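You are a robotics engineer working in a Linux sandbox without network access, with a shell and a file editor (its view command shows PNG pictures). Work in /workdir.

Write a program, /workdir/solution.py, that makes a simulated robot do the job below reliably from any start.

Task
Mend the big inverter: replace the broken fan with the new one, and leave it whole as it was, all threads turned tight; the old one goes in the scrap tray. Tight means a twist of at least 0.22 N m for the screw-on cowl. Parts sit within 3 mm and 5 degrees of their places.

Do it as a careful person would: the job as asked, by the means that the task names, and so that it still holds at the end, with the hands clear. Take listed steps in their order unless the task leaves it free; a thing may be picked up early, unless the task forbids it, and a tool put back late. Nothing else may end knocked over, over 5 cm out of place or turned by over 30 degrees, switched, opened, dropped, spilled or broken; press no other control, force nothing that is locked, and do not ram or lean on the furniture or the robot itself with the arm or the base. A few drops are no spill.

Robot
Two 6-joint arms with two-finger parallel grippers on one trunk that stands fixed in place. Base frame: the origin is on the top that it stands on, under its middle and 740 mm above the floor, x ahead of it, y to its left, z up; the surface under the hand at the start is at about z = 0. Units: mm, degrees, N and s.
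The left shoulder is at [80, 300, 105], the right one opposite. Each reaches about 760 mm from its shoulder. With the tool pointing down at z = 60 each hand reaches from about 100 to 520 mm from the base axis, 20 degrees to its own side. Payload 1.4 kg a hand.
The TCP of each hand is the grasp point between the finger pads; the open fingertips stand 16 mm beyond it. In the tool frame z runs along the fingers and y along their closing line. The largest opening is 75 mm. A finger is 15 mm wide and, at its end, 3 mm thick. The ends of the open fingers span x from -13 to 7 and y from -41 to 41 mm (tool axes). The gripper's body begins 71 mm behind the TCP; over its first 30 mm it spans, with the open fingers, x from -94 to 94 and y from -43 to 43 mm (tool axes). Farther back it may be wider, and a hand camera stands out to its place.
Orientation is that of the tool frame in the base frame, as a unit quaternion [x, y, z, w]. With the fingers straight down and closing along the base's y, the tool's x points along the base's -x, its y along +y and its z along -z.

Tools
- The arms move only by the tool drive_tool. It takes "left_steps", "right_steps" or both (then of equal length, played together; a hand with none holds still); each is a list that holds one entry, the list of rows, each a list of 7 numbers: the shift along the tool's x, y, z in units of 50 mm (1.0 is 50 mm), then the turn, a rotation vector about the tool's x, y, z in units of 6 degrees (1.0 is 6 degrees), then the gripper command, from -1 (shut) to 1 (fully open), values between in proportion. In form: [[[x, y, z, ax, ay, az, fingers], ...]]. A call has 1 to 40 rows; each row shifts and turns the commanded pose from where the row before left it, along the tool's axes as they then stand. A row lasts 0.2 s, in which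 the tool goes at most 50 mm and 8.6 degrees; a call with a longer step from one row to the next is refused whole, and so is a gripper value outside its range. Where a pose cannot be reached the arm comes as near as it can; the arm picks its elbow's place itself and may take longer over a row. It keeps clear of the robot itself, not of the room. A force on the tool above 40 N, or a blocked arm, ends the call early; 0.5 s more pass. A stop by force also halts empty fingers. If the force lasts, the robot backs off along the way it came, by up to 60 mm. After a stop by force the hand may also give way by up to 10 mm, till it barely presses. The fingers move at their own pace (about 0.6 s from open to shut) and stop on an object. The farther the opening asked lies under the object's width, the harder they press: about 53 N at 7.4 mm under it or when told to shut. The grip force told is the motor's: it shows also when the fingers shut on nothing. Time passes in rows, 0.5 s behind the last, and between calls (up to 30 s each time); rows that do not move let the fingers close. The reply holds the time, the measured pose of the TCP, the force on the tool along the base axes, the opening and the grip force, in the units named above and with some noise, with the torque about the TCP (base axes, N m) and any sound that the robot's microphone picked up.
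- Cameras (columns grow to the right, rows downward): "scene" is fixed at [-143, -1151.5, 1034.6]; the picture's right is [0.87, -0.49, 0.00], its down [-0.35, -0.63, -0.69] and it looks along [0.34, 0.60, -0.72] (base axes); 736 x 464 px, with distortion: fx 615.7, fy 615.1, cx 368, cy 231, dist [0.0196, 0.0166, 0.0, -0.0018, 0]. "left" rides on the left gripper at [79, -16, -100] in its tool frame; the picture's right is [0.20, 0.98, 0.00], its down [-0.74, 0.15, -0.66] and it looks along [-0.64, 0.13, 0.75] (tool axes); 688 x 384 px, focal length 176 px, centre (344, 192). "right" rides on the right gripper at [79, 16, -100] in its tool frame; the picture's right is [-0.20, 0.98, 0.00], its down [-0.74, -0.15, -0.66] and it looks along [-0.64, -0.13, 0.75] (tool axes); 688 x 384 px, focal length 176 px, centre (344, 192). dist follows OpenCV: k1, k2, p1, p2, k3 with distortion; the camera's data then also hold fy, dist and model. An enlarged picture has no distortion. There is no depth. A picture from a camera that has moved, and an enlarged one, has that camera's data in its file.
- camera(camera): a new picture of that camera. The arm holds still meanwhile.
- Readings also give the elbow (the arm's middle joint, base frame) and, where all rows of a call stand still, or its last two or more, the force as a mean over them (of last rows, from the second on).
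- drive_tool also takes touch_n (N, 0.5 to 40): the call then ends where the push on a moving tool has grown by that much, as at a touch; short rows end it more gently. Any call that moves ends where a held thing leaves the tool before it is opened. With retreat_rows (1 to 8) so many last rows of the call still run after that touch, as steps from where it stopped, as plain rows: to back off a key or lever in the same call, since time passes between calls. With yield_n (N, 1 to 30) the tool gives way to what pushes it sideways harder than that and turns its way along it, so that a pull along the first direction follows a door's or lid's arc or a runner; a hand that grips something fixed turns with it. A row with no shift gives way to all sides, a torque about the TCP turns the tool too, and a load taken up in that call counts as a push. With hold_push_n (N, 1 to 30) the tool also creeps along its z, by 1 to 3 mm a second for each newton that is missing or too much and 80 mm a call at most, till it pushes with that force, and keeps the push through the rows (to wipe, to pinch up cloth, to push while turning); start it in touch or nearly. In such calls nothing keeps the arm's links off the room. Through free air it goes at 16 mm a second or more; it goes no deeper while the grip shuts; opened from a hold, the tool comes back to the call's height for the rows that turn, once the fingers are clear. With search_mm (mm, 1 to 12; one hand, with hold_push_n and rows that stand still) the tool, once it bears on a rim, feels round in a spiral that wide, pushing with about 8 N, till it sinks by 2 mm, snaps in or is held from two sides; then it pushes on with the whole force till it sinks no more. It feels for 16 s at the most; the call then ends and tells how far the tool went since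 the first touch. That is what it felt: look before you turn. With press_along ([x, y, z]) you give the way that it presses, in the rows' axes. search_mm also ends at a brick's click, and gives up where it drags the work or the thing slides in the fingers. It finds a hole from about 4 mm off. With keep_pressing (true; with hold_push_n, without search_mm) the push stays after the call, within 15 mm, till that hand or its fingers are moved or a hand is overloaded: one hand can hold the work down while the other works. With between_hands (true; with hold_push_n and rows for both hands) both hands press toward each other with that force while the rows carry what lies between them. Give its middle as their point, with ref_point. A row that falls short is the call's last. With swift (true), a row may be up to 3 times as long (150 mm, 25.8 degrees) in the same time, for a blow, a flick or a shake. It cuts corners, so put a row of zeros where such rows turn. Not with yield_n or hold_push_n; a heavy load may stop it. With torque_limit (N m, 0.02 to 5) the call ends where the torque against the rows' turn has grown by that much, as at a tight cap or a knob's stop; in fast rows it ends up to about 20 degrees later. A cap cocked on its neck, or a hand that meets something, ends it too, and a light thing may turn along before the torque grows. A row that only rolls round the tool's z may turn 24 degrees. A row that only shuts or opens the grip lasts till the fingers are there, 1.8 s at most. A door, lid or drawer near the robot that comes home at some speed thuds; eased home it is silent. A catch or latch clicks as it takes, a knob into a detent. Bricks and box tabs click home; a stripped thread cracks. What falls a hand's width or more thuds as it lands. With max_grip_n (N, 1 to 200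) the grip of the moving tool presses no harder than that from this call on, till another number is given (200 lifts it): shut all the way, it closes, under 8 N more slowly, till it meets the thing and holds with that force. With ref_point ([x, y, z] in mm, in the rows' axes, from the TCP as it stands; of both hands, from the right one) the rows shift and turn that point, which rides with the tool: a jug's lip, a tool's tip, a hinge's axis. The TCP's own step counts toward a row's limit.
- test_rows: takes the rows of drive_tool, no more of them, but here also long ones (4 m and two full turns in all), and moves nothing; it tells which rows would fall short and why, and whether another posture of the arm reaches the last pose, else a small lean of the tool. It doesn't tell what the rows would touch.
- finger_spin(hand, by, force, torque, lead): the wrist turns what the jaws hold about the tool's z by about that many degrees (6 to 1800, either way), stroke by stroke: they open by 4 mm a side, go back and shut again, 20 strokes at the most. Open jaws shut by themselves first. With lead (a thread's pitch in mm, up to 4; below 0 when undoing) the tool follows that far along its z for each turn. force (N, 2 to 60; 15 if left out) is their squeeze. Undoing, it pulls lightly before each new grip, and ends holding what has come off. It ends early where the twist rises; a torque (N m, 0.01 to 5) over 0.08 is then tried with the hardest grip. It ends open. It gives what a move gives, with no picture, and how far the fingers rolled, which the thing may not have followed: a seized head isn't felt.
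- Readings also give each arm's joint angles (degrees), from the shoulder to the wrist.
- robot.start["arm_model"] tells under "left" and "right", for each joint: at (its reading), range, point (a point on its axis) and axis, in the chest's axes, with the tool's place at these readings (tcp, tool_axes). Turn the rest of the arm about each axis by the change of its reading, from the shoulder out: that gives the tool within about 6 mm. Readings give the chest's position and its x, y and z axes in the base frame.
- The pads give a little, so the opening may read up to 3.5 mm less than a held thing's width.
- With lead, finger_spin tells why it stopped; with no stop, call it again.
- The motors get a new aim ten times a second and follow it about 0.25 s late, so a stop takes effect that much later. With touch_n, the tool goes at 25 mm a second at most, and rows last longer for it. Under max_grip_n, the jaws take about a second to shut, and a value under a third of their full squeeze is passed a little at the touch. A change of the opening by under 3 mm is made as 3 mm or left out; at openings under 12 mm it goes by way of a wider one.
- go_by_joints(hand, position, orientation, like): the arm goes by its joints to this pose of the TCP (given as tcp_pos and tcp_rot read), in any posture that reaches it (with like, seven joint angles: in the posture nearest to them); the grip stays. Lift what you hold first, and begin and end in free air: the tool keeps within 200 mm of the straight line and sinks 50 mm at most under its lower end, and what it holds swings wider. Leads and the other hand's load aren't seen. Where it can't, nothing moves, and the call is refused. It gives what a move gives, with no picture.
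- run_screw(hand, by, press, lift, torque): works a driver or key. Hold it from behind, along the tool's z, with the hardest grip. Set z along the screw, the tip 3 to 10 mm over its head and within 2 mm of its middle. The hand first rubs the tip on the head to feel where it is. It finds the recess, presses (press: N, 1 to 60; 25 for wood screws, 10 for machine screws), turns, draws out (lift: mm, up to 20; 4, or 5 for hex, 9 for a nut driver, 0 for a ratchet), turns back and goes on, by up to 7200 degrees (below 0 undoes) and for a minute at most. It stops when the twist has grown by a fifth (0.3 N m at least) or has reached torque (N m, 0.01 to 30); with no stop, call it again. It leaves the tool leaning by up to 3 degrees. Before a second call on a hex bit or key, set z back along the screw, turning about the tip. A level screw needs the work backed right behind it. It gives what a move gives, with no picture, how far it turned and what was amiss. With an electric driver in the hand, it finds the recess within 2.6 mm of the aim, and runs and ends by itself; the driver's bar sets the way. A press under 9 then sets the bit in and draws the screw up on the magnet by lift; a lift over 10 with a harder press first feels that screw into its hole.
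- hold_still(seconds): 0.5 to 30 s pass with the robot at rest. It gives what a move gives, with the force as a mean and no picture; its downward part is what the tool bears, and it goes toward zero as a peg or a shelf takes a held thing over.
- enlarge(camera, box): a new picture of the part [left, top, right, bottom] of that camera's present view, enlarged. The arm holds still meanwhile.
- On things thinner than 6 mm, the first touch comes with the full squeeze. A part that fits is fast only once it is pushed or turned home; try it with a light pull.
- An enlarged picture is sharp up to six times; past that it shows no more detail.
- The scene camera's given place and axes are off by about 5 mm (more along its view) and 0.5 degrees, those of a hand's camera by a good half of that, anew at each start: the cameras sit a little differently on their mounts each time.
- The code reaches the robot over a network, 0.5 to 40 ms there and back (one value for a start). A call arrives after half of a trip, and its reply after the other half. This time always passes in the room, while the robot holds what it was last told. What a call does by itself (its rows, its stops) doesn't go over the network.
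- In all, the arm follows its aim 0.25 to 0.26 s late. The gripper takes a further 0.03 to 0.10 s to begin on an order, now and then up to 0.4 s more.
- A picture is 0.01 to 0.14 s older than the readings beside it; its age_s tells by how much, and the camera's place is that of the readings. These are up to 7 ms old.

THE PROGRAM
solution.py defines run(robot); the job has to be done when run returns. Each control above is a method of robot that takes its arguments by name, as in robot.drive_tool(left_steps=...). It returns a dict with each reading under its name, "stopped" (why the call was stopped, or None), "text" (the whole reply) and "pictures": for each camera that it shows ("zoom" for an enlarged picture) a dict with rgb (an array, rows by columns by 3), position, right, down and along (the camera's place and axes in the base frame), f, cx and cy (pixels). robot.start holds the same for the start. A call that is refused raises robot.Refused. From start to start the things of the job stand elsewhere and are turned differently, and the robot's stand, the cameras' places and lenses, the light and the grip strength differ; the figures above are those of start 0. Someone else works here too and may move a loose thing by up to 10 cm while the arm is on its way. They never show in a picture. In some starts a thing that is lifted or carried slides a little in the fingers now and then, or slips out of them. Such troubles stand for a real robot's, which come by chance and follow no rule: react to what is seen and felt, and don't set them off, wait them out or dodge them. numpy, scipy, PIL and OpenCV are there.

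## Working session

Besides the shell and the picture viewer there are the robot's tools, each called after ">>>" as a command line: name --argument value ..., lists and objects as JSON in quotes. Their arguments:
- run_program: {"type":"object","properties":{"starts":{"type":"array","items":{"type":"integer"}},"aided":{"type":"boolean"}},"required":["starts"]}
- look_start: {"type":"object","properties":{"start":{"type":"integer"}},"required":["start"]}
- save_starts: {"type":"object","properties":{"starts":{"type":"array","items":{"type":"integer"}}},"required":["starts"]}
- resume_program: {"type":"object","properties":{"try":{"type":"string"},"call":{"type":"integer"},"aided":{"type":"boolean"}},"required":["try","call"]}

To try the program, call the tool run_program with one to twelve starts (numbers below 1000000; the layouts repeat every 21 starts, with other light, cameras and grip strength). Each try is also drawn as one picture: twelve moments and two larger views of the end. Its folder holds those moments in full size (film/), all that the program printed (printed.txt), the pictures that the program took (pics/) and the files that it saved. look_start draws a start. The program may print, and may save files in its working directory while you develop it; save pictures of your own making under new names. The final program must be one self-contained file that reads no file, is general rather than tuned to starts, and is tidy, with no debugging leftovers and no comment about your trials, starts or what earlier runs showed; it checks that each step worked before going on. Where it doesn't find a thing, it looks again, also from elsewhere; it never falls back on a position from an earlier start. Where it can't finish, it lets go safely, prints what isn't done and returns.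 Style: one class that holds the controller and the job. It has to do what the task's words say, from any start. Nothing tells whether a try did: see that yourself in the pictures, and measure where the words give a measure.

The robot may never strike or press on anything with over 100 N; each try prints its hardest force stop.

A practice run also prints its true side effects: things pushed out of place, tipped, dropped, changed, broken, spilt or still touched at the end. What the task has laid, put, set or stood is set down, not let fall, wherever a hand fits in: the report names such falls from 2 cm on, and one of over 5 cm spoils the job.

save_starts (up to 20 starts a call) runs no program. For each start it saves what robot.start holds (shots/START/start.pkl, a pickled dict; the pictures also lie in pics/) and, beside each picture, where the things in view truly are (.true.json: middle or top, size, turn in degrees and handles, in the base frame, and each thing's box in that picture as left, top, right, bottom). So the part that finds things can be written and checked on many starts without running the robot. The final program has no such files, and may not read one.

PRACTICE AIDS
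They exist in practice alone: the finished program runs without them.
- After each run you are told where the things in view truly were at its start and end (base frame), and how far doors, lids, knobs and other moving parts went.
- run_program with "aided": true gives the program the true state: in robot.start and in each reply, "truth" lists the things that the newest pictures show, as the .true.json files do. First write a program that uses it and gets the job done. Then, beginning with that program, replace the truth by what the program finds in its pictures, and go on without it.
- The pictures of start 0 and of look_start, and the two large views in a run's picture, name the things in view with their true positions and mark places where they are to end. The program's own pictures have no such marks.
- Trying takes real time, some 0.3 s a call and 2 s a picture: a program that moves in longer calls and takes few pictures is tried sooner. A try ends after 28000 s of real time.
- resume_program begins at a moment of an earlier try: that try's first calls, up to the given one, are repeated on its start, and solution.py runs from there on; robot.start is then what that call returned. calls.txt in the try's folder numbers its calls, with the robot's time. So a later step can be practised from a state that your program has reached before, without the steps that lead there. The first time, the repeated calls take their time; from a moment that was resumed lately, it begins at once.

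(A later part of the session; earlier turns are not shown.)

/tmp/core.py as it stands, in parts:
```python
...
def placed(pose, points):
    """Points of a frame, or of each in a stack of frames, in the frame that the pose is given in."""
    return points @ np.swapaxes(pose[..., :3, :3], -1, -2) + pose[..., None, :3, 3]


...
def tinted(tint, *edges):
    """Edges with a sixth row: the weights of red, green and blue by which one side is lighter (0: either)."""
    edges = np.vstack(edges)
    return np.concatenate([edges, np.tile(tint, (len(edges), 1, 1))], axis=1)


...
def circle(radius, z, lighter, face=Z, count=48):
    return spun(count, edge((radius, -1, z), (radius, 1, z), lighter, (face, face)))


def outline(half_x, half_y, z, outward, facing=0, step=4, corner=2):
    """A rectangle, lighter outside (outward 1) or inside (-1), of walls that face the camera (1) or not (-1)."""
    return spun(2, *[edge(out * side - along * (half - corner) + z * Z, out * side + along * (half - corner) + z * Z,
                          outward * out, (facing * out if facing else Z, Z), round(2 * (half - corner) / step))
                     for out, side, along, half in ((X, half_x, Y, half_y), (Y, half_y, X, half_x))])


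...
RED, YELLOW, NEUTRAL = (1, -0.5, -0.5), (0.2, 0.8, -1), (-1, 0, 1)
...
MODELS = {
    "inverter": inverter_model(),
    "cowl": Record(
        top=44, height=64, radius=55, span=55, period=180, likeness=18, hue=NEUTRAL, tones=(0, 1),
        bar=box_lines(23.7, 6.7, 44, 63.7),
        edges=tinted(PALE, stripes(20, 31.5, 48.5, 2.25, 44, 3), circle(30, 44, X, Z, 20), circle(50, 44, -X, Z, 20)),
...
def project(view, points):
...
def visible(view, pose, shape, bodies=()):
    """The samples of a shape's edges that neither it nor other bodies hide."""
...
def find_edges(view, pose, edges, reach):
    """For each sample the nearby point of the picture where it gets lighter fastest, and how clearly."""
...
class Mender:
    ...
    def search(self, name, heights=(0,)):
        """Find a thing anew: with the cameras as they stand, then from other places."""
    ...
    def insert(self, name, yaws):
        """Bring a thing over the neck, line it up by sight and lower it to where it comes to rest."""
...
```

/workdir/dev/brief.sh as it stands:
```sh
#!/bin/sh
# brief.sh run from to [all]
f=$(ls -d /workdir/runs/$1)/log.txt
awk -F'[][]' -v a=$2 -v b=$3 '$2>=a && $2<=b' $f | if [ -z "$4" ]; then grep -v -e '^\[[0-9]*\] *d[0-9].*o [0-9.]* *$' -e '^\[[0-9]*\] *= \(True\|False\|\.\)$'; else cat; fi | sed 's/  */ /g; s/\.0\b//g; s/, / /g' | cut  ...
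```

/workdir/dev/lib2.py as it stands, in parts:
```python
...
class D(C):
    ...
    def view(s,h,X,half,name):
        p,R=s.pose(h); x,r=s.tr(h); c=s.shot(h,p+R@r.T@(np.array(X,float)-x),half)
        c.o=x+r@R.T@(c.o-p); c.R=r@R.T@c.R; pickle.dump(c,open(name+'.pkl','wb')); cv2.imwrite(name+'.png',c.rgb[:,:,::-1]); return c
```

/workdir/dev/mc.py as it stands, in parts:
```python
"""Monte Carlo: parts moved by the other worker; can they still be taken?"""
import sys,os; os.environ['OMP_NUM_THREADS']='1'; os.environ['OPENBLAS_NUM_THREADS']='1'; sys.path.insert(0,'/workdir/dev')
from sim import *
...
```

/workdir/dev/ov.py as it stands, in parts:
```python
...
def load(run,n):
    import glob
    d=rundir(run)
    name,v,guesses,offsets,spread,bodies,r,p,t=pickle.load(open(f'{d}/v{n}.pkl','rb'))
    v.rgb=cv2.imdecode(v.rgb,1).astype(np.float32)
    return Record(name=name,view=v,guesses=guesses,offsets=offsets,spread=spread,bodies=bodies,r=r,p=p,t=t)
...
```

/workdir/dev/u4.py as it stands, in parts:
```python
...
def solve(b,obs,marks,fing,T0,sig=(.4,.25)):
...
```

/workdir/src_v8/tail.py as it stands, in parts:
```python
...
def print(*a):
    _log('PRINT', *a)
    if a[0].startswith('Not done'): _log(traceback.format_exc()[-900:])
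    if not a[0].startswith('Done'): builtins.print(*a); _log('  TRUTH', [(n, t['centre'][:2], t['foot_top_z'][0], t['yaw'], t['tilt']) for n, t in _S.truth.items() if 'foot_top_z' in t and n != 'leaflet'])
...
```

>>> run_program --starts '[175,176,177,178,179,180,181,182,183,184,185,186]' --aided true

```text
start 175: the program ran to its end; ended at 593 s after 481 calls; force stops 0; side effects: none; picture: runs/059_start175/film.png
truly, at the start (base frame, mm): big inverter middle [323.0, -196.0, 49.0], turned -158.0 degrees; new fan middle [133.0, 89.0, 21.0], turned -63.0 degrees; screw-on cowl middle [282.0, -213.0, 118.0], turned -154.0 degrees; mend scrap top [210.0, -457.0, 4.0], turned -124.0 degrees; leaflet middle [657.0, -190.0, 203.0], turned -91.0 degrees; scrap tray middle [210.0, -457.0, 15.0], turned -124.0 degrees
truly, at the end (base frame, mm): big inverter middle [323.0, -197.0, 49.0], turned -157.0 degrees; screw-on cowl middle [282.0, -215.0, 118.0], turned -158.0 degrees; broken fan middle [211.0, -458.0, 25.0], turned 145.0 degrees; mend scrap top [210.0, -457.0, 4.0], turned -124.0 degrees; scrap tray middle [210.0, -457.0, 15.0], turned -124.0 degrees

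start 176: the program ran to its end; ended at 626 s after 500 calls; force stops 0; side effects: none; picture: runs/059_start176/film.png
truly, at the start (base frame, mm): big inverter middle [243.0, -153.0, 49.0], turned -78.0 degrees; new fan middle [460.0, 61.0, 21.0], turned -74.0 degrees; screw-on cowl middle [252.0, -197.0, 118.0], turned -77.0 degrees; mend scrap top [435.0, -467.0, 4.0], turned -127.0 degrees; scrap tray middle [435.0, -467.0, 15.0], turned -127.0 degrees; leaflet middle [658.0, -163.0, 203.0], turned -92.0 degrees
truly, at the end (base frame, mm): big inverter middle [243.0, -153.0, 49.0], turned -78.0 degrees; new fan middle [252.0, -197.0, 76.0], turned -77.0 degrees; screw-on cowl middle [252.0, -197.0, 118.0], turned -63.0 degrees; broken fan middle [437.0, -470.0, 25.0], turned -127.0 degrees; mend scrap top [435.0, -467.0, 4.0], turned -127.0 degrees; scrap tray middle [435.0, -467.0, 15.0], turned -127.0 degrees

start 177: the program ran to its end; ended at 673 s after 528 calls; force stops 0; side effects: none; picture: runs/059_start177/film.png
truly, at the start (base frame, mm): big inverter middle [344.0, -149.0, 49.0], turned -96.0 degrees; new fan middle [99.0, 9.0, 21.0], turned 87.0 degrees; screw-on cowl middle [339.0, -194.0, 118.0], turned -88.0 degrees; mend scrap top [297.0, -566.0, 4.0], turned -53.0 degrees; scrap tray middle [297.0, -566.0, 15.0], turned -53.0 degrees; leaflet middle [645.0, -235.0, 203.0], turned -93.0 degrees
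truly, at the end (base frame, mm): big inverter middle [344.0, -149.0, 49.0], turned -96.0 degrees; screw-on cowl middle [339.0, -194.0, 118.0], turned 157.0 degrees; broken fan middle [295.0, -566.0, 25.0], turned 127.0 degrees; mend scrap top [297.0, -566.0, 4.0], turned -53.0 degrees; scrap tray middle [297.0, -566.0, 15.0], turned -53.0 degrees; leaflet middle [645.0, -235.0, 203.0], turned -93.0 degrees
Setback: the cowl slipped out of the hand.

start 178: the program ran to its end; ended at 586 s after 465 calls; force stops 0; side effects: none; picture: runs/059_start178/film.png
truly, at the start (base frame, mm): big inverter middle [277.0, -156.0, 49.0], turned -162.0 degrees; new fan middle [299.0, 188.0, 21.0], turned -85.0 degrees; screw-on cowl middle [234.0, -170.0, 118.0], turned -162.0 degrees; mend scrap top [422.0, -478.0, 4.0], turned -72.0 degrees; scrap tray middle [422.0, -478.0, 15.0], turned -72.0 degrees; leaflet middle [646.0, -137.0, 203.0], turned -89.0 degrees
truly, at the end (base frame, mm): big inverter middle [277.0, -156.0, 49.0], turned -162.0 degrees; new fan middle [234.0, -170.0, 76.0], turned -162.0 degrees; screw-on cowl middle [234.0, -170.0, 118.0], turned -147.0 degrees; broken fan middle [421.0, -476.0, 25.0], turned 108.0 degrees; mend scrap top [422.0, -478.0, 4.0], turned -72.0 degrees; scrap tray middle [422.0, -478.0, 15.0], turned -72.0 degrees

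start 179: the program ran to its end; ended at 810 s after 655 calls; force stops 0; side effects: none; picture: runs/059_start179/film.png
truly, at the start (base frame, mm): big inverter middle [402.0, 321.0, 49.0], turned -89.0 degrees; new fan middle [190.0, 200.0, 21.0], turned 48.0 degrees; screw-on cowl middle [403.0, 276.0, 118.0], turned -89.0 degrees; mend scrap top [414.0, -150.0, 4.0], turned -72.0 degrees; scrap tray middle [414.0, -150.0, 15.0], turned -72.0 degrees
truly, at the end (base frame, mm): big inverter middle [402.0, 321.0, 49.0], turned -89.0 degrees; screw-on cowl middle [403.0, 276.0, 118.0], turned 44.0 degrees; broken fan middle [411.0, -150.0, 25.0], turned -163.0 degrees; mend scrap top [414.0, -150.0, 4.0], turned -72.0 degrees; scrap tray middle [414.0, -150.0, 15.0], turned -72.0 degrees
Setback: the cowl was not where it had been.

start 180: the program ran to its end; ended at 638 s after 494 calls; force stops 0; side effects: none; picture: runs/059_start180/film.png
truly, at the start (base frame, mm): big inverter middle [359.0, -201.0, 49.0], turned -92.0 degrees; new fan middle [121.0, -170.0, 21.0], turned 103.0 degrees; screw-on cowl middle [358.0, -246.0, 118.0], turned -83.0 degrees; mend scrap top [296.0, -593.0, 4.0], turned -76.0 degrees; scrap tray middle [296.0, -593.0, 15.0], turned -76.0 degrees
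truly, at the end (base frame, mm): big inverter middle [359.0, -201.0, 49.0], turned -92.0 degrees; screw-on cowl middle [358.0, -246.0, 118.0], turned 146.0 degrees; broken fan middle [297.0, -592.0, 25.0], turned 104.0 degrees; mend scrap top [296.0, -593.0, 4.0], turned -76.0 degrees; scrap tray middle [296.0, -593.0, 15.0], turned -76.0 degrees; leaflet middle [654.0, -362.0, 203.0], turned -90.0 degrees

start 181: the program ran to its end; ended at 610 s after 492 calls; force stops 0; side effects: none; picture: runs/059_start181/film.png
truly, at the start (base frame, mm): big inverter middle [280.0, -311.0, 49.0], turned -124.0 degrees; new fan middle [309.0, -71.0, 21.0], turned -132.0 degrees; screw-on cowl middle [255.0, -348.0, 118.0], turned -124.0 degrees; mend scrap top [227.0, -573.0, 4.0], turned -55.0 degrees; leaflet middle [649.0, -361.0, 203.0], turned -87.0 degrees; scrap tray middle [227.0, -573.0, 15.0], turned -55.0 degrees
truly, at the end (base frame, mm): big inverter middle [281.0, -311.0, 49.0], turned -124.0 degrees; screw-on cowl middle [255.0, -348.0, 118.0], turned -95.0 degrees; broken fan middle [226.0, -574.0, 25.0], turned -145.0 degrees; mend scrap top [227.0, -573.0, 4.0], turned -55.0 degrees; scrap tray middle [227.0, -573.0, 15.0], turned -55.0 degrees; leaflet middle [649.0, -361.0, 203.0], turned -87.0 degrees

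start 182: the program ran to its end; ended at 612 s after 477 calls; force stops 0; side effects: none; picture: runs/059_start182/film.png
truly, at the start (base frame, mm): big inverter middle [358.0, -151.0, 49.0], turned -91.0 degrees; new fan middle [298.0, 196.0, 21.0], turned 77.0 degrees; screw-on cowl middle [358.0, -196.0, 118.0], turned -91.0 degrees; mend scrap top [365.0, -539.0, 4.0], turned -119.0 degrees; scrap tray middle [365.0, -539.0, 15.0], turned -119.0 degrees; leaflet middle [657.0, -87.0, 203.0], turned -93.0 degrees
truly, at the end (base frame, mm): big inverter middle [358.0, -151.0, 49.0], turned -91.0 degrees; new fan middle [358.0, -196.0, 76.0], turned 89.0 degrees; screw-on cowl middle [358.0, -196.0, 118.0], turned -76.0 degrees; broken fan middle [362.0, -537.0, 25.0], turned 151.0 degrees; mend scrap top [365.0, -539.0, 4.0], turned -119.0 degrees; scrap tray middle [365.0, -539.0, 15.0], turned -119.0 degrees

start 183: the program ran to its end; ended at 604 s after 486 calls; force stops 0; side effects: none; picture: runs/059_start183/film.png
truly, at the start (base frame, mm): big inverter middle [422.0, -299.0, 49.0], turned -94.0 degrees; new fan middle [396.0, -97.0, 21.0], turned -176.0 degrees; screw-on cowl middle [420.0, -344.0, 118.0], turned -94.0 degrees; mend scrap top [225.0, -608.0, 4.0], turned -117.0 degrees; scrap tray middle [225.0, -608.0, 15.0], turned -117.0 degrees
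truly, at the end (base frame, mm): big inverter middle [423.0, -299.0, 49.0], turned -94.0 degrees; screw-on cowl middle [420.0, -344.0, 118.0], turned 176.0 degrees; broken fan middle [226.0, -611.0, 25.0], turned -117.0 degrees; mend scrap top [225.0, -608.0, 4.0], turned -117.0 degrees; scrap tray middle [225.0, -608.0, 15.0], turned -117.0 degrees; leaflet middle [656.0, -277.0, 203.0], turned -90.0 degrees

start 184: the program ran to its end; ended at 587 s after 476 calls; force stops 0; side effects: none; picture: runs/059_start184/film.png
truly, at the start (base frame, mm): big inverter middle [339.0, 321.0, 49.0], turned -53.0 degrees; new fan middle [314.0, 627.0, 21.0], turned -174.0 degrees; screw-on cowl middle [366.0, 285.0, 118.0], turned -53.0 degrees; mend scrap top [307.0, -79.0, 4.0], turned -75.0 degrees; scrap tray middle [307.0, -79.0, 15.0], turned -75.0 degrees; leaflet middle [645.0, 218.0, 203.0], turned -92.0 degrees
truly, at the end (base frame, mm): big inverter middle [339.0, 321.0, 49.0], turned -53.0 degrees; new fan middle [366.0, 285.0, 76.0], turned 126.0 degrees; screw-on cowl middle [366.0, 285.0, 118.0], turned -98.0 degrees; broken fan middle [309.0, -79.0, 25.0], turned 14.0 degrees; mend scrap top [307.0, -79.0, 4.0], turned -75.0 degrees; scrap tray middle [307.0, -79.0, 15.0], turned -75.0 degrees; leaflet middle [645.0, 218.0, 203.0], turned -92.0 degrees

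start 185: the program ran to its end; ended at 762 s after 599 calls; force stops 0; side effects: none; picture: runs/059_start185/film.png
truly, at the start (base frame, mm): big inverter middle [362.0, -145.0, 49.0], turned -111.0 degrees; new fan middle [376.0, 176.0, 21.0], turned 48.0 degrees; screw-on cowl middle [346.0, -187.0, 118.0], turned -111.0 degrees; mend scrap top [333.0, -451.0, 4.0], turned -124.0 degrees; scrap tray middle [333.0, -451.0, 15.0], turned -124.0 degrees; leaflet middle [654.0, -52.0, 203.0], turned -93.0 degrees
truly, at the end (base frame, mm): big inverter middle [362.0, -145.0, 49.0], turned -110.0 degrees; new fan middle [346.0, -187.0, 76.0], turned 70.0 degrees; screw-on cowl middle [346.0, -187.0, 118.0], turned -66.0 degrees; broken fan middle [334.0, -451.0, 25.0], turned 146.0 degrees; mend scrap top [333.0, -451.0, 4.0], turned -124.0 degrees; scrap tray middle [333.0, -451.0, 15.0], turned -124.0 degrees

start 186: the program ran to its end; ended at 590 s after 473 calls; force stops 0; side effects: none; picture: runs/059_start186/film.png
truly, at the start (base frame, mm): big inverter middle [298.0, -240.0, 49.0], turned -133.0 degrees; new fan middle [181.0, -28.0, 21.0], turned 113.0 degrees; screw-on cowl middle [267.0, -273.0, 118.0], turned -133.0 degrees; mend scrap top [229.0, -643.0, 4.0], turned -109.0 degrees; leaflet middle [633.0, -240.0, 203.0], turned -90.0 degrees; scrap tray middle [229.0, -643.0, 15.0], turned -109.0 degrees
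truly, at the end (base frame, mm): big inverter middle [298.0, -240.0, 49.0], turned -133.0 degrees; screw-on cowl middle [267.0, -273.0, 118.0], turned -178.0 degrees; broken fan middle [228.0, -644.0, 25.0], turned 160.0 degrees; mend scrap top [229.0, -643.0, 4.0], turned -109.0 degrees; scrap tray middle [229.0, -643.0, 15.0], turned -109.0 degrees; leaflet middle [633.0, -240.0, 203.0], turned -90.0 degrees
```

```bash
cd /workdir; python dev/stats.py 059 | tail -22; grep -n "PRINT" runs/059_start179/log.txt runs/059_start185/log.txt | cut -c1-120
```

```text
('cowl', 'bench') 26 share [0.85 0.85 0.93] count 125.0 FAIL [] 0
('cowl', 'hand') 54 share [0.77 0.82 0.91] count 84.0 FAIL [] 0
('cowl', 'high') 291 share [0.78 0.83 0.92] count 42.0 FAIL ['179:0.52/66'] 7
('filter', 'bench') 24 share [0.87 0.88 0.92] count 122.0 FAIL [] 0
('filter', 'hand') 48 share [0.84 0.85 0.88] count 87.0 FAIL [] 0
('filter', 'high') 36 share [0.86 0.88 0.91] count 118.0 FAIL [] 0
('inverter', 'bench') 89 share [0.62 0.71 0.94] count 39.0 FAIL [] 0
('new fan', 'bench') 43 share [0.76 0.8  0.89] count 49.0 FAIL [] 20
('new fan', 'hand') 28 share [0.69 0.69 0.82] count 66.0 FAIL ['180:0.67/65', '185:0.61/62'] 2
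('old fan', 'bench') 19 share [0.7  0.71 0.78] count 75.0 FAIL [] 0
('old fan', 'hand') 26 share [0.71 0.72 0.85] count 59.0 FAIL ['178:0.67/59'] 1
('old fan', 'high') 24 share [0.92 0.94 0.97] count 61.0 FAIL [] 0
('tray', 'bench') 25 share [0.75 0.83 0.95] count 29.0 FAIL ['179:0.54/20'] 24
('filter', 'remove_filter') [ 0.2 85.1  0.1] [ 1.2 86.1  0.4]
('old fan', 'scrap_old_fan') [ 0.28 55.4   0.2 ] [ 1.4 55.9  0.4]
('filter', 'fit_filter') [ 0.64 85.4   0.1 ] [ 1.65 85.8   0.4 ]
('cowl', 'fit_cowl') [ 0.89 84.4   0.1 ] [ 1.99 85.5   0.3 ]
rms [0.43 0.48 0.53 0.62 0.63 0.83]
insert lowers {3: 8, 4: ['178', '179', '186'], 5: ['181']}
idle [0.09 0.09 0.13 0.13] tz [0.8  0.82 1.07 1.08]
runs/059_start179/log.txt:101:[62] PRINT Done: find the parts.
runs/059_start179/log.txt:283:[176] PRINT Done: take the cowl off.
runs/059_start179/log.txt:352:[218] PRINT Done: take the filter out.
runs/059_start179/log.txt:528:[335] PRINT Done: scrap the old fan.
runs/059_start179/log.txt:668:[429] PRINT Done: fit the new fan.
runs/059_start179/log.txt:737:[471] PRINT Done: put the filter back.
runs/059_start179/log.txt:845:[541] PRINT Setback: the cowl was not where it had been.
runs/059_start179/log.txt:1034:[652] PRINT Done: screw the cowl on tight.
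runs/059_start185/log.txt:63:[41] PRINT Done: find the parts.
runs/059_start185/log.txt:244:[154] PRINT Done: take the cowl off.
runs/059_start185/log.txt:314:[197] PRINT Done: take the filter out.
runs/059_start185/log.txt:384:[239] PRINT Done: scrap the old fan.
runs/059_start185/log.txt:658:[427] PRINT Done: fit the new fan.
runs/059_start185/log.txt:725:[467] PRINT Done: put the filter back.
runs/059_start185/log.txt:948:[597] PRINT Done: screw the cowl on tight.
```

```bash
cd /workdir; dev/brief.sh 059_start179 495 560 all | cut -c1-190 | grep -vE "= \.$" | head -90
```

```text
[495] d1 <404.9 268.7 181 y2.5 l20.4> e [-0.3 -0.3 -0.6 -0.1 -0.1 -0.1] F [-2.3 0.3 -1.8] Tz -0.04 o 47.4 
[495] lower left <405.2 269.3 157.6 y2.6 l20.3> 5
[496] d2 <406.2 268.5 179.6 y2.6 l20.5> e [ 1.1 -0.3 1.4 -0.1 -0.2 0. ] F [2.5 -0.8 1.8] Tz -0.08 o 47.4 
[497] d2 <405.9 268.8 176.1 y2.6 l20.2> e [ 0.8 0.1 0.8 -0. 0. 0.1] F [1.6 0.4 1.7] Tz -0.02 o 47.4 
[498] d2 <406 269 171 y2.7 l20.1> e [ 0.8 -0.3 -1.4 0.1 0.1 0.1] F [3.1 -0.4 1.7] Tz -0.01 o 47.4 
[499] d1 <405.7 269.1 169.2 y2.7 l20> e [ 0.5 -0.4 -0.4 0.1 0.2 0. ] F [5.2 -0.2 2.1] Tz -0.06 o 47.4 
[500] d2 <404.1 269.2 166.3 y2.7 l20> e [-1. 0.4 -0.4 0.1 0.2 0.2] F [5.8 -1.5 1.7] Tz -0.03 o 47.4 
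[501] d2 <405.9 269.1 165.7 y2.7 l20.6> e [ 0.7 -0.2 1.7 -0.1 -0.3 0.1] F [1.8 -1 1.6] Tz -0.02 o 47.4 
[502] d2 <405.9 269.5 163.5 y2.8 l20.5> e [ 0.7 0.2 2.4 0. -0.2 0.2] F [-5.3 0.4 -3.3] Tz 0.03 o 47.4 STOP row 2 the force on the tool changed by as much 
[503] d3 <406.9 269.5 162.9 y2.8 l20.7> e [ 1.7 0.7 4.6 0.2 -0.5 0.2] F [-5.1 -0.7 -4.1] Tz 0 o 47.4 STOP row 3 the force on the tool changed by as much 
[504] d4 <407.1 269.9 162.4 y2.9 l21.1> e [ 1.9 0.4 6.9 -0.1 -0.8 0.2] F [-5.1 0 -4.1] Tz 0.01 o 47.4 STOP row 3 the force on the tool changed by as much 
[504] = 4.85
[505] d5 <405.9 270 181.8 y2.9 l20.5> e [ 0.7 -0.4 0.2 0.1 -0.2 0.1] F [-5.9 -0.4 -4.1] Tz -0.01 o 47.4 
[505] check_load left
[506] v71 cowl OK <405.7 269.9 117 y-87.2 l1.6> 0.88 94 ('slid' array([ 1.8 -0.1 -0.8 0.1 1.7 -0.1])) truth ([405 276] 115 -87 2)
[506] look left inverter
[507] v72 inverter OK <406.5 270.5 0.8 y-87.4 l0.2> 0.72 39 truth ([402 321] 0 -89 0)
[507] = True
[507] lower left <405 270.1 157.5 y2.7 l22> 5
[508] d2 <400.8 270.1 177.4 y2.8 l20.4> e [-4.3 -0.3 -1.3 -0.1 1.6 0.2] F [5.5 0.4 2.1] Tz -0.02 o 47.4 
[509] d2 <404.4 269.5 175.5 y2.7 l21.6> e [-0.7 -0.6 -0.4 -0. 0.4 0. ] F [5.5 0.6 2.5] Tz 0.02 o 47.4 
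[510] d2 <405.7 269.3 173.5 y2.7 l22> e [ 0.6 -0.7 0.5 -0.1 0. -0.1] F [4.2 -0.1 1.4] Tz -0.04 o 47.4 
[511] d2 <405.6 269.4 170.4 y2.7 l21.9> e [ 0.6 -0. 0.3 -0.1 0.1 0.1] F [4.9 0.4 2.7] Tz 0.03 o 47.4 
[512] d2 <405.6 269.6 166.4 y2.4 l21.9> e [ 0.6 0.5 -0.7 0.1 0.1 -0.1] F [5.4 -1.7 1.8] Tz 0.03 o 47.4 
[513] d2 <405.8 270.2 164.3 y2.6 l22.1> e [ 0.8 0.2 0.1 -0. -0.1 0. ] F [5.7 -1.4 2] Tz 0.03 o 47.4 
[514] d2 <405.2 270.6 163.5 y2.6 l22.5> e [ 0.1 -0.3 2.2 0.1 -0.4 -0.2] F [4 0.5 6.9] Tz -0.02 o 47.4 
[515] d3 <405.7 270.6 162.7 y2.6 l23.2> e [ 0.6 0.6 4.2 -0.1 -1.1 -0.1] F [-0.3 0.8 8.9] Tz -0.01 o 47.4 
[516] d3 <409.8 270.7 158.5 y2.7 l23.3> e [ 4.8 1. 2.9 0. -1.3 0. ] F [-0.2 -0.6 12.2] Tz 0.01 o 47.5 
[517] d3 <410 270.7 159.2 y2.7 l24.1> e [ 4.9 -0.1 6.5 -0. -2.1 -0.1] F [-4.7 0.7 -0.5] Tz -0.02 o 47.4 STOP row 3 the force on the tool changed by as much 
[518] d4 <410 270.7 159.4 y2.7 l24.1> e [ 5. 0.1 6.7 0.1 -2.1 -0.1] F [-0.6 0 2.2] Tz 0 o 47.4 STOP row 4 the force on the tool changed by as much 
[518] = 1.85
[518] = left
[519] d6 <410.2 270.7 158.9 y2.7 l24.5> e [ 0.2 -0.3 -0.5 -0.1 -0.4 -0. ] F [-3.7 0.5 5] Tz -0.01 o 47.4 
[519] twist -53.48 5
[520] d11 <410.6 268.5 158 y-47.6 l25> e [-0.9 -3.8 -0.4 -1.3 0.6 2.8] F [-5.6 -0.4 6] Tz 0.31 o 47.4 
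[521] d5 <410.4 268.6 158.5 y-49.3 l25.1> e [-0.2 0.1 0.5 -0.2 0. -1.7] F [-3.2 -1.1 2.3] Tz 0.17 o 47.4 
[522] d1 <411.4 270.8 156.3 y-50 l24.5> e [ 0.9 2.2 -2.3 1. 0. -0.6] F [-1 -0.3 -0.4] Tz 0.06 o 75 
[522] grip_cowl -1
[523] d1 <411.4 270.8 156.3 y-50 l24.5> e [ 0.9 2.2 -2.3 1. 0. -0.6] F [0.4 0.2 -0.4] Tz 0.01 o 75 
[524] d2 <413 272.9 159.4 y-51.1 l24.1> e [ 1.6 2.9 -2.8 0.8 -0.3 -0.7] F [-5.2 -1.3 -3.1] Tz 0.08 o 75 
[525] d26 <413.2 271.6 159.2 y39.1 l20.7> e [ 1.8 1. -2. 0.9 -0.1 -2.4] F [-4.9 1.8 -2.5] Tz -0.06 o 75 
[526] d1 <411.4 269.2 161.5 y41.9 l20.7> e [ 0.1 0.8 0.3 0.7 -0.3 0.3] F [-4 1.2 -2.9] Tz -0.05 o 75 
[526] look left cowl
[527] v73 cowl OK <406.6 268.5 95.2 y40.5 l4.7> 0.90 124 truth ([408 274] 89 -139 5)
[527] = True
[528] d1 <411.9 263.4 159.9 y40.2 l18.6> e [ 3.3 -0.4 -0.2 -0.8 -0.7 0.8] F [-4.4 1.2 -3.3] Tz -0.02 o 75 
[529] d1 <407 264 159.4 y39.5 l18.6> e [-1.7 0.3 -0.6 0. 0.4 0.5] F [3.7 0.2 1] Tz 0.04 o 75 
[530] d1 <406.5 263.5 160.6 y39 l18.6> e [-2.1 -0.2 0.6 0.1 0.6 0.1] F [3 -0.3 3.6] Tz 0.04 o 75 
[530] clasp left cowl grip(w14 c3 phi20)
[531] d1 <406.6 263.7 160.7 y38.8 l18.8> e [-2. 0. 0.7 0.4 0.6 -0.1] F [1.8 1.1 1.4] Tz 0.04 o 13.4 
[531] twist -89.98 5
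[532] d18 <399.4 266.2 159.7 y-49.1 l18.3> e [-2.2 1. 0.5 0.2 0.3 2.1] F [1.6 0.3 8.7] Tz 0.23 o 13.4 
[533] d5 <399.6 266.2 160.2 y-50.8 l18.3> e [ 0.2 -0.1 0.5 0.1 -0.1 -1.6] F [-4.9 0 0] Tz 0.11 o 13.4 
[534] d1 <399.6 266.2 160.6 y-50.8 l18.3> e [-0.1 0. 0.4 -0. 0. 0.1] F [-0.4 -0.6 0.1] Tz -0.04 o 75 
[534] grip_cowl -1
[535] d1 <399.6 266.2 160.6 y-50.8 l18.3> e [-0.1 0. 0.4 -0. 0. 0.1] F [0.8 0.3 0.2] Tz 0 o 75 
[536] d1 <400 266.1 161.7 y-50.8 l18.2> e [ 0.4 -0.1 -0.7 0.1 0.1 -0.1] F [-4 -0.1 -4.1] Tz 0.04 o 75 
[537] d26 <404.6 266.8 160.8 y40.5 l19.7> e [ 0.5 -0.6 -0.5 -0.1 0.1 -2. ] F [0.3 1.2 -0.4] Tz -0.06 o 75 
[537] look left cowl
[538] v74 cowl FAIL <404.4 262.7 95.4 y146.1 l2.4> 0.52 66 truth ([403 271] 87 132 5)
[538] = False
[539] d6 <406.2 267 199.2 y40.3 l20.1> e [ 1.6 0.9 -1.7 0.1 -0.4 -0.4] F [-5.5 0.7 -2.8] Tz 0.06 o 75 
[539] search cowl (88)
[540] check_place left cowl [408. 280. 88.] <406.6 268.5 94.5 y132.4 l0>
[541] v75 cowl OK <405.3 267 94.8 y-48.7 l5.2> 0.92 143 truth ([403 271] 87 132 5)
[541] = True
[541] PRINT Setback: the cowl was not where it had been.
[541] TRUTH [('big inverter' [402 321] 0 -89 0) ('new fan' [403 276] 55 91 0) ('screw-on cowl' [403 271] 87 132 5) ('scrap tray' [414 -150] 0 -72 0) ('dust filter' [404 277] 85 -88 0) ('brok
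[541] grip_cowl -1
[542] d1 <404.7 267.3 198.9 y40.1 l19.9> e [ 0.1 1. -1.9 0.2 -0. -0.3] F [-5.4 0.6 -3.6] Tz 0.05 o 75 
[542] travel left <406.7 269.2 184.9 y41.3 l20>
[543] d1 <405.9 267.2 198.2 y40.1 l19.8> e [-0.8 -0.8 -0.7 -0. 0.3 -0.9] F [-5.2 0.5 -4.1] Tz -0.03 o 75 
[544] d1 <402.1 267.7 182.1 y39.8 l18.9> e [-4.6 -0.7 -2.7 0. 1.7 -1. ] F [5.2 -1.4 2.5] Tz -0.02 o 75 
[545] d1 <407.3 268.3 184.6 y40.4 l20> e [ 0.7 -0.2 -0.3 -0.1 -0. -0.6] F [2.7 -0.4 0.2] Tz -0.08 o 75 
[545] look left cowl
[546] v76 cowl OK <404.6 267.7 95.4 y-48.7 l5.3> 0.93 142 truth ([403 271] 87 132 5)
[546] = True
[546] lower left <401.6 259.4 159.8 y39.6 l24.1>
[547] d3 <404.5 261.1 180.7 y40.1 l24.2> e [ 2.7 -0.3 1. -0.3 -0.6 -0.2] F [5 -0.3 2.8] Tz -0.08 o 75 
[548] d2 <401.1 261.3 174.1 y39.9 l24.2> e [-0.5 1.8 -0.6 0.3 0.1 0.4] F [5.3 -0.6 2.6] Tz 0 o 75 
[549] d2 <401.7 259.8 170.2 y39.8 l24.2> e [0.1 0.3 0.5 0.3 0.1 0.3] F [1.5 0.3 0.9] Tz -0.02 o 75 
[550] d2 <402.4 259.6 165.1 y39.8 l24.2> e [0.8 0.8 0.4 0.3 0.1 0.3] F [5.7 -2.9 2.5] Tz 0.03 o 75 
[551] d2 <401.8 259.7 159.9 y40 l24.5> e [ 0.2 0.2 0.1 0.2 -0.5 0.3] F [6.1 -0.1 2.5] Tz -0.01 o 75 
[551] = 0.19
[551] clasp left cowl grip(w48 c9 phi20)
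[552] d1 <402.3 259.6 159.9 y40 l24.6> e [ 0.7 0.1 0. 0.1 -0.6 0.3] F [1.2 0.5 0.8] Tz -0.01 o 47.4 
[553] d6 <402.2 259.7 159.5 y40.1 l24.8> e [ 0.5 -0.2 -0.4 0. -1. 0.1] F [-3.7 1.7 0.2] Tz 0.02 o 47.4 
[553] twist -91.49 5
[554] d19 <398.4 269 158.2 y-48.6 l25.5> e [ 1.9 -0.2 -0.6 -0.5 -0.5 3. ] F [-4.4 0.3 8.8] Tz 0.27 o 47.4 
[555] d5 <398.5 268.7 158.9 y-49.9 l25.5> e [ 0.1 -0.3 0.7 0. 0. -1.3] F [-1.9 -0.4 2.4] Tz 0.19 o 47.4 
```

```bash
cd /workdir; dev/brief.sh 059_start179 555 655 all | grep -E " v[0-9]+ |d1[0-9] |tighten|d4 " | cut -c1-150; grep -n "lower\|=" runs/059_start185/log.txt | awk -F'[][]' '$2>467' | grep -A1 "lower" | cut -c1-120 | head -30
```

```text
[561] v77 cowl OK <404.6 269.5 92.2 y44.3 l0.2> 0.94 134 truth ([403 276] 92 45 0)
[572] v78 cowl OK <404.8 269.4 91.1 y-49.9 l0.1> 0.92 106 truth ([403 276] 91 -50 0)
[575] d19 <402.7 270.3 152.8 y-48.6 l20.6> e [ 0.5 -0.5 -2.5 -0.4 -0.7 3.7] F [-1.4 1.9 9] Tz 0.15 o 47.4 
[582] v79 cowl OK <404.6 269.2 90.6 y40.2 l0.1> 0.87 117 truth ([403 276] 90 -139 0)
[587] d19 <402.7 270.8 153.3 y-49.6 l20.8> e [ 0.3 -1. -1.5 -0.4 -0.8 1.2] F [-4.1 -0.1 6.1] Tz 0.13 o 13.4 
[593] v80 cowl OK <404.7 269.5 89.7 y130.1 l0.1> 0.91 102 truth ([403 276] 89 131 0)
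[597] d19 <402.7 270.5 152.4 y-48.8 l20.4> e [ 0.5 -0.3 -1.5 -0.3 -0.5 3.2] F [-3.5 2.9 7.3] Tz 0.14 o 47.4 
[604] v81 cowl OK <404.5 269.6 89 y-140.2 l0.1> 0.93 128 truth ([403 276] 88 40 0)
[609] d19 <403.2 270.7 153.4 y-49.8 l20.9> e [ 1.9 -1.1 0.2 -0.5 -0.9 1. ] F [-4.3 0.4 6.1] Tz 0.07 o 13.4 
[616] v82 cowl OK <404.7 269.8 88.2 y-49.9 l0.1> 0.89 104 truth ([403 276] 88 -50 0)
[618] d19 <402.7 270.6 152.1 y-48.7 l20.5> e [ 0.6 -0.8 -2.3 -0.4 -0.6 3. ] F [-4.9 0.5 8.7] Tz 0.13 o 47.3 
[625] v83 cowl OK <404.6 269.5 87.6 y39.1 l0.2> 0.94 130 truth ([403 276] 87 -141 0)
[629] d18 <402.3 270.9 150.3 y-50 l20> e [-0.2 -0.4 -1.5 -0. 0.2 0.5] F [-2.1 0.6 8.9] Tz 0.12 o 13.4 
[635] v84 cowl OK <404.6 269.3 86.9 y130.1 l0.1> 0.94 109 truth ([403 276] 86 130 0)
[640] d19 <401.8 270.3 149.8 y-40.2 l20.6> e [ 0.6 -2.3 -1.3 -0.3 -0.8 11.4] F [4.1 0.6 4.7] Tz -0.19 o 47.4 STOP row 18 the torque grew by the amount
[641] tighten 0.13
[642] d4 <401.9 270.5 149.8 y-40.3 l20.6> e [ 0.1 0.1 -0. 0.1 -0. 1.9] F [-0.5 -0.5 2.4] Tz 0.07 o 47.4 
[643] d4 <401.9 270.3 149.8 y-40.5 l20.8> e [ 0.1 -0.3 -0. -0. -0.1 3.7] F [-1 -0.6 1.7] Tz 0.4 o 47.4 
[644] d4 <402 271.1 149.5 y-41.8 l20.9> e [ 0.1 0.4 -0.3 -0.1 -0.2 4.4] F [-3.7 -0.5 0.6] Tz 0.47 o 47.4 
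[645] d4 <401.9 271.4 149.6 y-43.7 l20.8> e [ 0. 0.7 -0.2 -0. -0.1 4.5] F [3.7 -0.8 6.5] Tz 0.44 o 47.4 
[646] d4 <402.3 271 149.7 y-46.4 l20.7> e [ 0.3 0.2 -0.1 -0. 0. 3.8] F [-7.1 -1.8 -0.3] Tz 0.58 o 47.4 
[647] d4 <402.5 271.7 149.6 y-46.5 l20.5> e [ 0.5 0.9 -0.1 0.1 0.2 5.7] F [-7.4 -2.9 -1] Tz 0.87 o 47.4 
[652] v85 cowl OK <404.7 269.5 85.9 y44.1 l0.1> 0.96 146 truth ([403 276] 86 44 0)
740:[473]   lower right <179.0 -85.1 66.2 y59.6 l20.1>
747:[479]    = -0.26
--
765:[490]  lower right <347.7 -185.0 161.6 y23.8 l19.7> 5
778:[502]   = -1.89
```

```bash
cd /workdir; cat > dev/cock.py <<'EOF'
import re,glob,sys,numpy as np
n=0
for d in sorted(glob.glob('runs/0[2-9]*_start*')):
    try: L=open(d+'/log.txt').read()
    except: continue
    if 'STEP fit_cowl' not in L: continue
    L=L[L.index('STEP fit_cowl'):].split('\n'); n+=1
    r=[re.search(r'v\d+ cowl \w+ <(\S+) (\S+) (\S+) y(\S+) l(\S+)> \S+ \d+ +truth \(\[(\S+), (\S+)\], (\S+), (\S+), (\d+)',l) for l in L]
    r=[np.array(list(map(float,m.groups()))) for m in r if m]
    r=[x for x in r if x[7]>80]
    t=[int(x[9]) for x in r]
    low=[l for l in L if re.search(r'^\[\d+\] +lower .* 5$',l)]
    if t and max(t)>1 or len(low)>1: print(d[5:],len(low),t,[int(x[7]) for x in r][:4])
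print(n)
EOF
python dev/cock.py
```

```text
021_start4 2 [0, 0, 0, 0, 0, 0, 0, 0, 0] [91, 91, 90, 89]
021_start6 2 [0, 0, 0, 0, 0, 0, 0, 0, 0] [92, 91, 90, 89]
024_start27 2 [4, 0, 0, 0, 0, 0, 0, 0, 0, 0] [90, 92, 91, 90]
024_start29 2 [0, 0, 0, 0, 0, 0, 0, 0, 0] [91, 90, 90, 89]
024_start35 2 [0, 0, 0, 0, 0, 0, 0, 0, 0] [91, 90, 90, 89]
026_start51 2 [0, 0, 0, 0, 0, 0, 0, 0, 0] [91, 90, 90, 89]
028_start52 2 [0, 0, 0, 0, 0, 0, 0, 0, 0] [91, 90, 90, 89]
028_start53 2 [0, 0, 0, 0, 0, 0, 0, 0, 0] [91, 91, 90, 89]
028_start65 3 [0, 0, 0, 0, 0, 0, 0, 0, 0] [91, 90, 90, 89]
037_start92 1 [5, 0, 0, 0, 0, 0, 0, 0, 0, 0, 0] [87, 92, 91, 90]
037_start93 2 [0, 0, 0, 0, 0, 0] [91, 90, 90, 89]
037_start97 2 [0, 0, 0, 0, 0, 0, 0, 0, 0] [91, 90, 90, 89]
051_start106 2 [0, 0, 0, 0, 0, 0, 0, 0, 0] [91, 90, 90, 89]
051_start107 4 [0, 0, 0, 0, 0, 0, 0, 0, 0] [91, 90, 90, 89]
051_start108 3 [0, 0, 0, 0, 0, 0, 0, 0, 0] [91, 90, 90, 89]
051_start111 3 [0, 0, 0, 0, 0, 0, 0, 0, 0] [91, 90, 90, 89]
051_start113 3 [0, 0, 0, 0, 0, 0, 0, 0, 0] [91, 90, 90, 89]
052_start121 3 [] []
053_start134 3 [0, 0, 0, 0, 0, 0, 0, 0, 0] [91, 90, 90, 89]
053_start136 3 [0, 0, 0, 0, 0, 0, 0, 0, 0] [91, 90, 90, 89]
056_start140 3 [0, 0, 0, 0, 0, 0, 0, 0, 0] [91, 90, 90, 89]
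057_start151 2 [5, 0, 0, 0, 0, 0, 0, 0, 0, 0] [88, 92, 91, 90]
057_start153 2 [4, 0, 0, 0, 0, 0, 0, 0, 0, 0, 0] [90, 92, 91, 90]
057_start154 2 [0, 0, 0, 0, 0, 0, 0, 0, 0] [91, 90, 90, 89]
057_start155 2 [0, 0, 0, 0, 0, 0, 0, 0, 0] [91, 90, 90, 89]
057_start157 4 [0, 0, 0, 0, 0, 0, 0, 0, 0] [91, 90, 90, 89]
057_start158 2 [0, 0, 0, 0, 0, 0, 0, 0, 0] [91, 90, 90, 89]
057_start160 2 [0, 0, 0, 0, 0, 0, 0, 0, 0] [91, 90, 90, 89]
057_start161 3 [0, 0, 0, 0, 0, 0, 0, 0, 0] [91, 90, 90, 89]
059_start177 1 [4, 0, 0, 0, 0, 0, 0, 0, 0, 0] [90, 92, 91, 90]
059_start178 2 [0, 0, 0, 0, 0, 0, 0, 0, 0] [91, 90, 90, 89]
059_start179 2 [5, 5, 5, 5, 0, 0, 0, 0, 0, 0, 0, 0, 0] [89, 87, 87, 87]
059_start180 1 [4, 0, 0, 0, 0, 0, 0, 0, 0, 0] [90, 92, 91, 90]
059_start181 3 [0, 0, 0, 0, 0, 0, 0, 0, 0] [91, 90, 90, 89]
059_start186 2 [0, 0, 0, 0, 0, 0, 0, 0, 0] [91, 90, 90, 89]
123
```

```bash
cd /workdir; cat > dev/bias.py <<'EOF'
import re,glob,sys,numpy as np
np.set_printoptions(precision=2,suppress=True)
res={}
for d in sorted(glob.glob('runs/05[1-9]_start*')+glob.glob('runs/06*_start*')+glob.glob('runs/037_start*')):
    try: L=open(d+'/log.txt').read().split('\n')
    except: continue
    held=None; yaw=None
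    for l in L:
        m=re.search(r' d\d+ <(\S+) (\S+) (\S+) y(\S+) l(\S+)>',l)
        if m: yaw=float(m.group(4)); moved=True; tl=float(m.group(5))
        m=re.search(r'v\d+ (cowl|filter|new fan|inverter) OK <(\S+) (\S+) (\S+) y(\S+) l(\S+)> (\S+) (\d+) (.*)truth \(\[(\S+), (\S+)\], (\S+), (\S+), (\d+)',l)
        if not m: continue
        g=m.groups(); p=np.array(list(map(float,g[1:6]))); t=np.array(list(map(float,g[9:14])))
        if 'slid' in g[8]: held=(g[0],p,t); moved=False
        elif g[0]=='inverter' and held and not moved and held[2][4]<2:
            neck=t[:2]+45*np.array([np.cos(np.radians(t[3])),np.sin(np.radians(t[3]))])
            if np.hypot(*(held[2][:2]-neck))<12:
                e=(held[1][:2]-p[:2])-(held[2][:2]-neck); c,s=np.cos(np.radians(yaw)),np.sin(np.radians(yaw))
                side=1 if neck[1]<0 else -1
                res.setdefault(held[0],[]).append([c*e[0]+s*e[1],side*(-s*e[0]+c*e[1]),held[1][2]-held[2][2],p[2],float(g[7]),tl])
            held=None
for k,v in res.items():
    v=np.array(v); print(k,len(v),'mean',v.mean(0),'sd',v.std(0),'corr x/zh, x/zi',np.corrcoef(v[:,0],v[:,2])[0,1].round(2),np.corrcoef(v[:,0],v[:,3])[0,1].round(2))
EOF
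python dev/bias.py
```

```text
new fan 60 mean [  0.17   0.19   1.46   0.8  108.95  15.5 ] sd [0.53 0.52 0.57 0.48 8.49 8.48] corr x/zh, x/zi 0.09 -0.06
filter 88 mean [-0.91  0.08  1.65  0.64 87.65 10.19] sd [0.51 0.46 0.5  0.38 6.65 1.62] corr x/zh, x/zi 0.04 -0.01
cowl 105 mean [-1.33  0.17  1.06  0.89 52.5  20.38] sd [0.57 0.46 0.52 0.35 5.89 0.44] corr x/zh, x/zi -0.1 -0.27
```

```bash
cd /workdir; cat dev/ov.py; python dev/ov.py 059.179:72 059.179:71
```

```text
import sys, pickle, cv2, numpy as np
sys.path.insert(0,'/tmp')
import core
from core import *
import __main__; __main__.Record=Record
TN={'cowl': 'screw-on cowl', 'filter': 'dust filter', 'old fan': 'broken fan', 'tray': 'scrap tray', 'inverter': 'big inverter'}
def rundir(run):
    import glob
    a,_,b=run.partition(".")
    return glob.glob(f"/workdir/runs/{int(a):03d}_start{b or chr(42)}")[0]
def load(run,n):
    import glob
    d=rundir(run)
    name,v,guesses,offsets,spread,bodies,r,p,t=pickle.load(open(f'{d}/v{n}.pkl','rb'))
    v.rgb=cv2.imdecode(v.rgb,1).astype(np.float32)
    return Record(name=name,view=v,guesses=guesses,offsets=offsets,spread=spread,bodies=bodies,r=r,p=p,t=t)
def draw(view,pose,shape,bodies,img=None,k=1,col=None):
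    if img is None: img=cv2.resize(view.rgb.astype(np.uint8),None,fx=k,fy=k,interpolation=cv2.INTER_CUBIC)
    e=visible(view,pose,shape,bodies)
    if len(e)==0: return img
    px,ac=edge_pixels(view,pose,e); f,ac,cl=find_edges(view,pose,e,2)
    good=(abs(((f-px)*ac).sum(1))<1.2)&(cl>0.1)
    for p,g,a in zip(px,good,ac):
        c=col or ((0,255,0) if g else (255,0,255)); q=((p+.5)*k-.5)
        cv2.circle(img,tuple(np.round(q*16).astype(int).tolist()),20,c,-1,cv2.LINE_AA,4)
    return img
def cov(s,pose): return [(pose,part,-0.8) for part in MODELS[s.name].solids]+list(s.bodies)
def save(imgs,cols=2,path='/workdir/pics/a.png'):
    h=max(i.shape[0] for i in imgs); w=max(i.shape[1] for i in imgs); rows=-(-len(imgs)//cols)
    M=np.zeros((rows*h,cols*w,3),np.uint8)
    for i,im in enumerate(imgs): M[i//cols*h:i//cols*h+im.shape[0],i%cols*w:i%cols*w+im.shape[1]]=im
    cv2.imwrite(path,M[...,::-1])
import os; REDO=os.environ.get('REDO')
_fit=core.fit; LAST=[None]
def f2(*a,**k):
    r=_fit(*a,**k); LAST.append(r); return r
core.fit=f2
def SPREAD(s): return {(5,5,3,0.5,0.5,5):ON_BENCH}.get(tuple(s.spread),s.spread)
def redo(s):
    m=MODELS[s.name]; LAST.clear(); hand=s.spread[1]<1; r=recognise(s.view,m,s.guesses,s.offsets,SPREAD(s),s.bodies,0.5 if hand else 0.6); p,share,count=max(LAST[1::2],key=lambda f:f[1]*f[2]/(f[2]+6))
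    return along_bar(s.view,p,m,s.bodies),r is not None,share,count
if __name__=='__main__':
    imgs=[]
    for a in sys.argv[1:]:
        raw=a.endswith('r'); a=a.rstrip('r'); run,n=a.split(':'); s=load(run,n); pose=s.p if s.r is None else s.r; m=MODELS[s.name]
        if REDO: pose=redo(s)[0]
        im=s.view.rgb.astype(np.uint8).copy()
        if not raw:
            im=draw(s.view,pose,m,s.bodies)
            if m.bar: im=draw(s.view,pose,Record(edges=tinted(PALE,*m.bar)[::2],solids=m.solids),s.bodies,im,col=(255,255,0))
        cv2.putText(im,a+' '+s.name,(5,15),0,.5,(255,255,255),1); imgs.append(im)
    save(imgs)
```

View /workdir/pics/a.png

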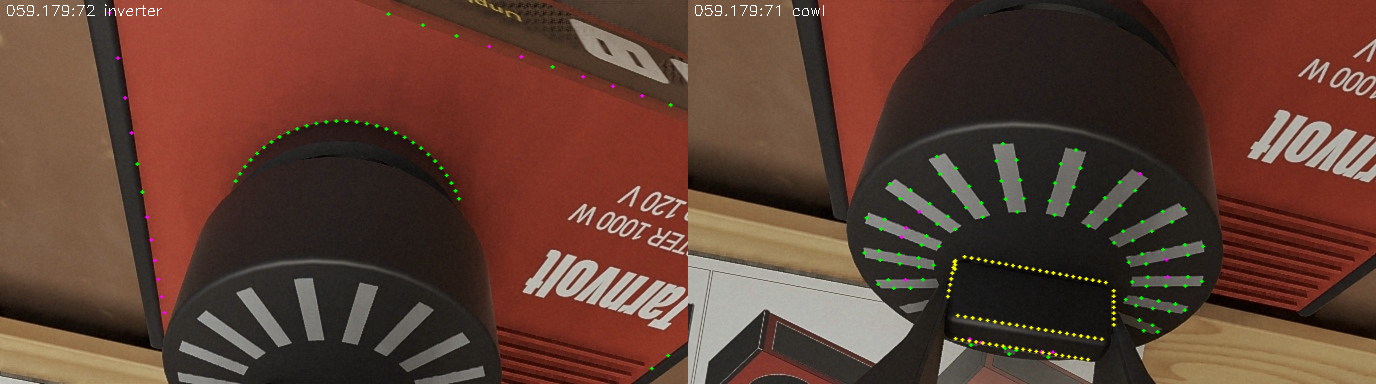

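```bash
cd /workdir; cat > dev/neck.py <<'EOF'
import sys,glob,pickle,re
sys.path.insert(0,'/workdir/dev')
from ov import *
np.set_printoptions(precision=2,suppress=True,linewidth=200)
def groups(P):
    lid=outline(125+P[0],75.6+P[1],85,-1,0,10); lid[:,0,0]-=45
    return tinted(RED,lid,outline(35+P[2],35+P[2],85+P[6],1),circle(50.3+P[3],98+P[4],X,-X,96),circle(50.3+P[5],85,X,X,96))
E0=groups(np.zeros(7)); D=[groups(np.eye(7)[i])[:,0]-E0[:,0] if len(groups(np.eye(7)[i]))==len(E0) else None for i in range(7)]
print([d is not None for d in D])
H=np.zeros((7,7)); g=np.zeros(7); n=0; cnt=[]
for d in sorted(glob.glob('/workdir/runs/05[79]_start*')):
    run=d.split('/')[-1].replace('_start','.')
    for m in re.finditer(r'v(\d+) inverter OK .*?> (\S+) (\d+)',open(d+'/log.txt').read()):
        s=load(run,m.group(1))
        if s.view.focal[0]<200 : continue
        pose=s.r; sh=Record(edges=E0.copy(),solids=MODELS['inverter'].solids)
        e=visible(s.view,pose,sh,s.bodies); idx=np.array([np.argmin(abs(E0[:,0]-x[0]).sum(1)) for x in e])
        f,ac,cl=find_edges(s.view,pose,e,3); pts=placed(pose,e[:,0]); px=project(s.view,pts); r=((f-px)*ac).sum(1)
        R=100*np.stack([((project(s.view,pts+0.01*w)-px)*ac).sum(1) for w in (X,Y,Z)],1)
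        J=np.c_[R,np.radians(np.cross(pts-pose[:3,3],R))]; K=np.stack([(R*(dd[idx]@pose[:3,:3].T)).sum(1) for dd in D],1)
        w=cl/(1+(r/2.5)**2)**2
        A=(J.T*w)@J+np.diag(1/np.array([9,9,9,.5,.5,9.])**2); B=(J.T*w)@K; Ai=np.linalg.inv(A)
        H+=(K.T*w)@K-B.T@Ai@B; g+=(K.T*w)@r-B.T@Ai@((J.T*w)@r); n+=1
print(n,'lidx lidy pocket rtop ztop rfoot zpocket'); print(np.linalg.solve(H+np.eye(7)*1e-3,g),np.sqrt(np.diag(np.linalg.inv(H))))
k=[0,1,2,3,5]; print(np.linalg.solve(H[np.ix_(k,k)],g[k]))
EOF
python dev/neck.py
```

```text
[True, True, False, True, True, True, True]Traceback (most recent call last):
  File "/workdir/dev/neck.py", line 20, in <module>
    J=np.c_[R,np.radians(np.cross(pts-pose[:3,3],R))]; K=np.stack([(R*(dd[idx]@pose[:3,:3].T)).sum(1) for dd in D],1)
                                                                       ~~^^^^^
TypeError: 'NoneType' object is not subscriptable
```

```bash
cd /workdir; sed -i 's/D=\[groups(np.eye(7)\[i\])\[:,0\]-E0\[:,0\] if len(groups(np.eye(7)\[i\]))==len(E0) else None for i in range(7)\]/D=[(groups(-0.01*np.eye(7)[i])[:,0]-E0[:,0])*-100 for i in range(7)]/' dev/neck.py; python dev/neck.py
```

```text
[True, True, True, True, True, True, True]
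164 lidx lidy pocket rtop ztop rfoot zpocket
[-0.14 -0.19 -0.16 -0.21  0.09 -0.2   0.01] [0.12 0.11 0.05 0.08 0.03 0.08 0.03]
[-0.28 -0.31 -0.22 -0.27 -0.28]
```

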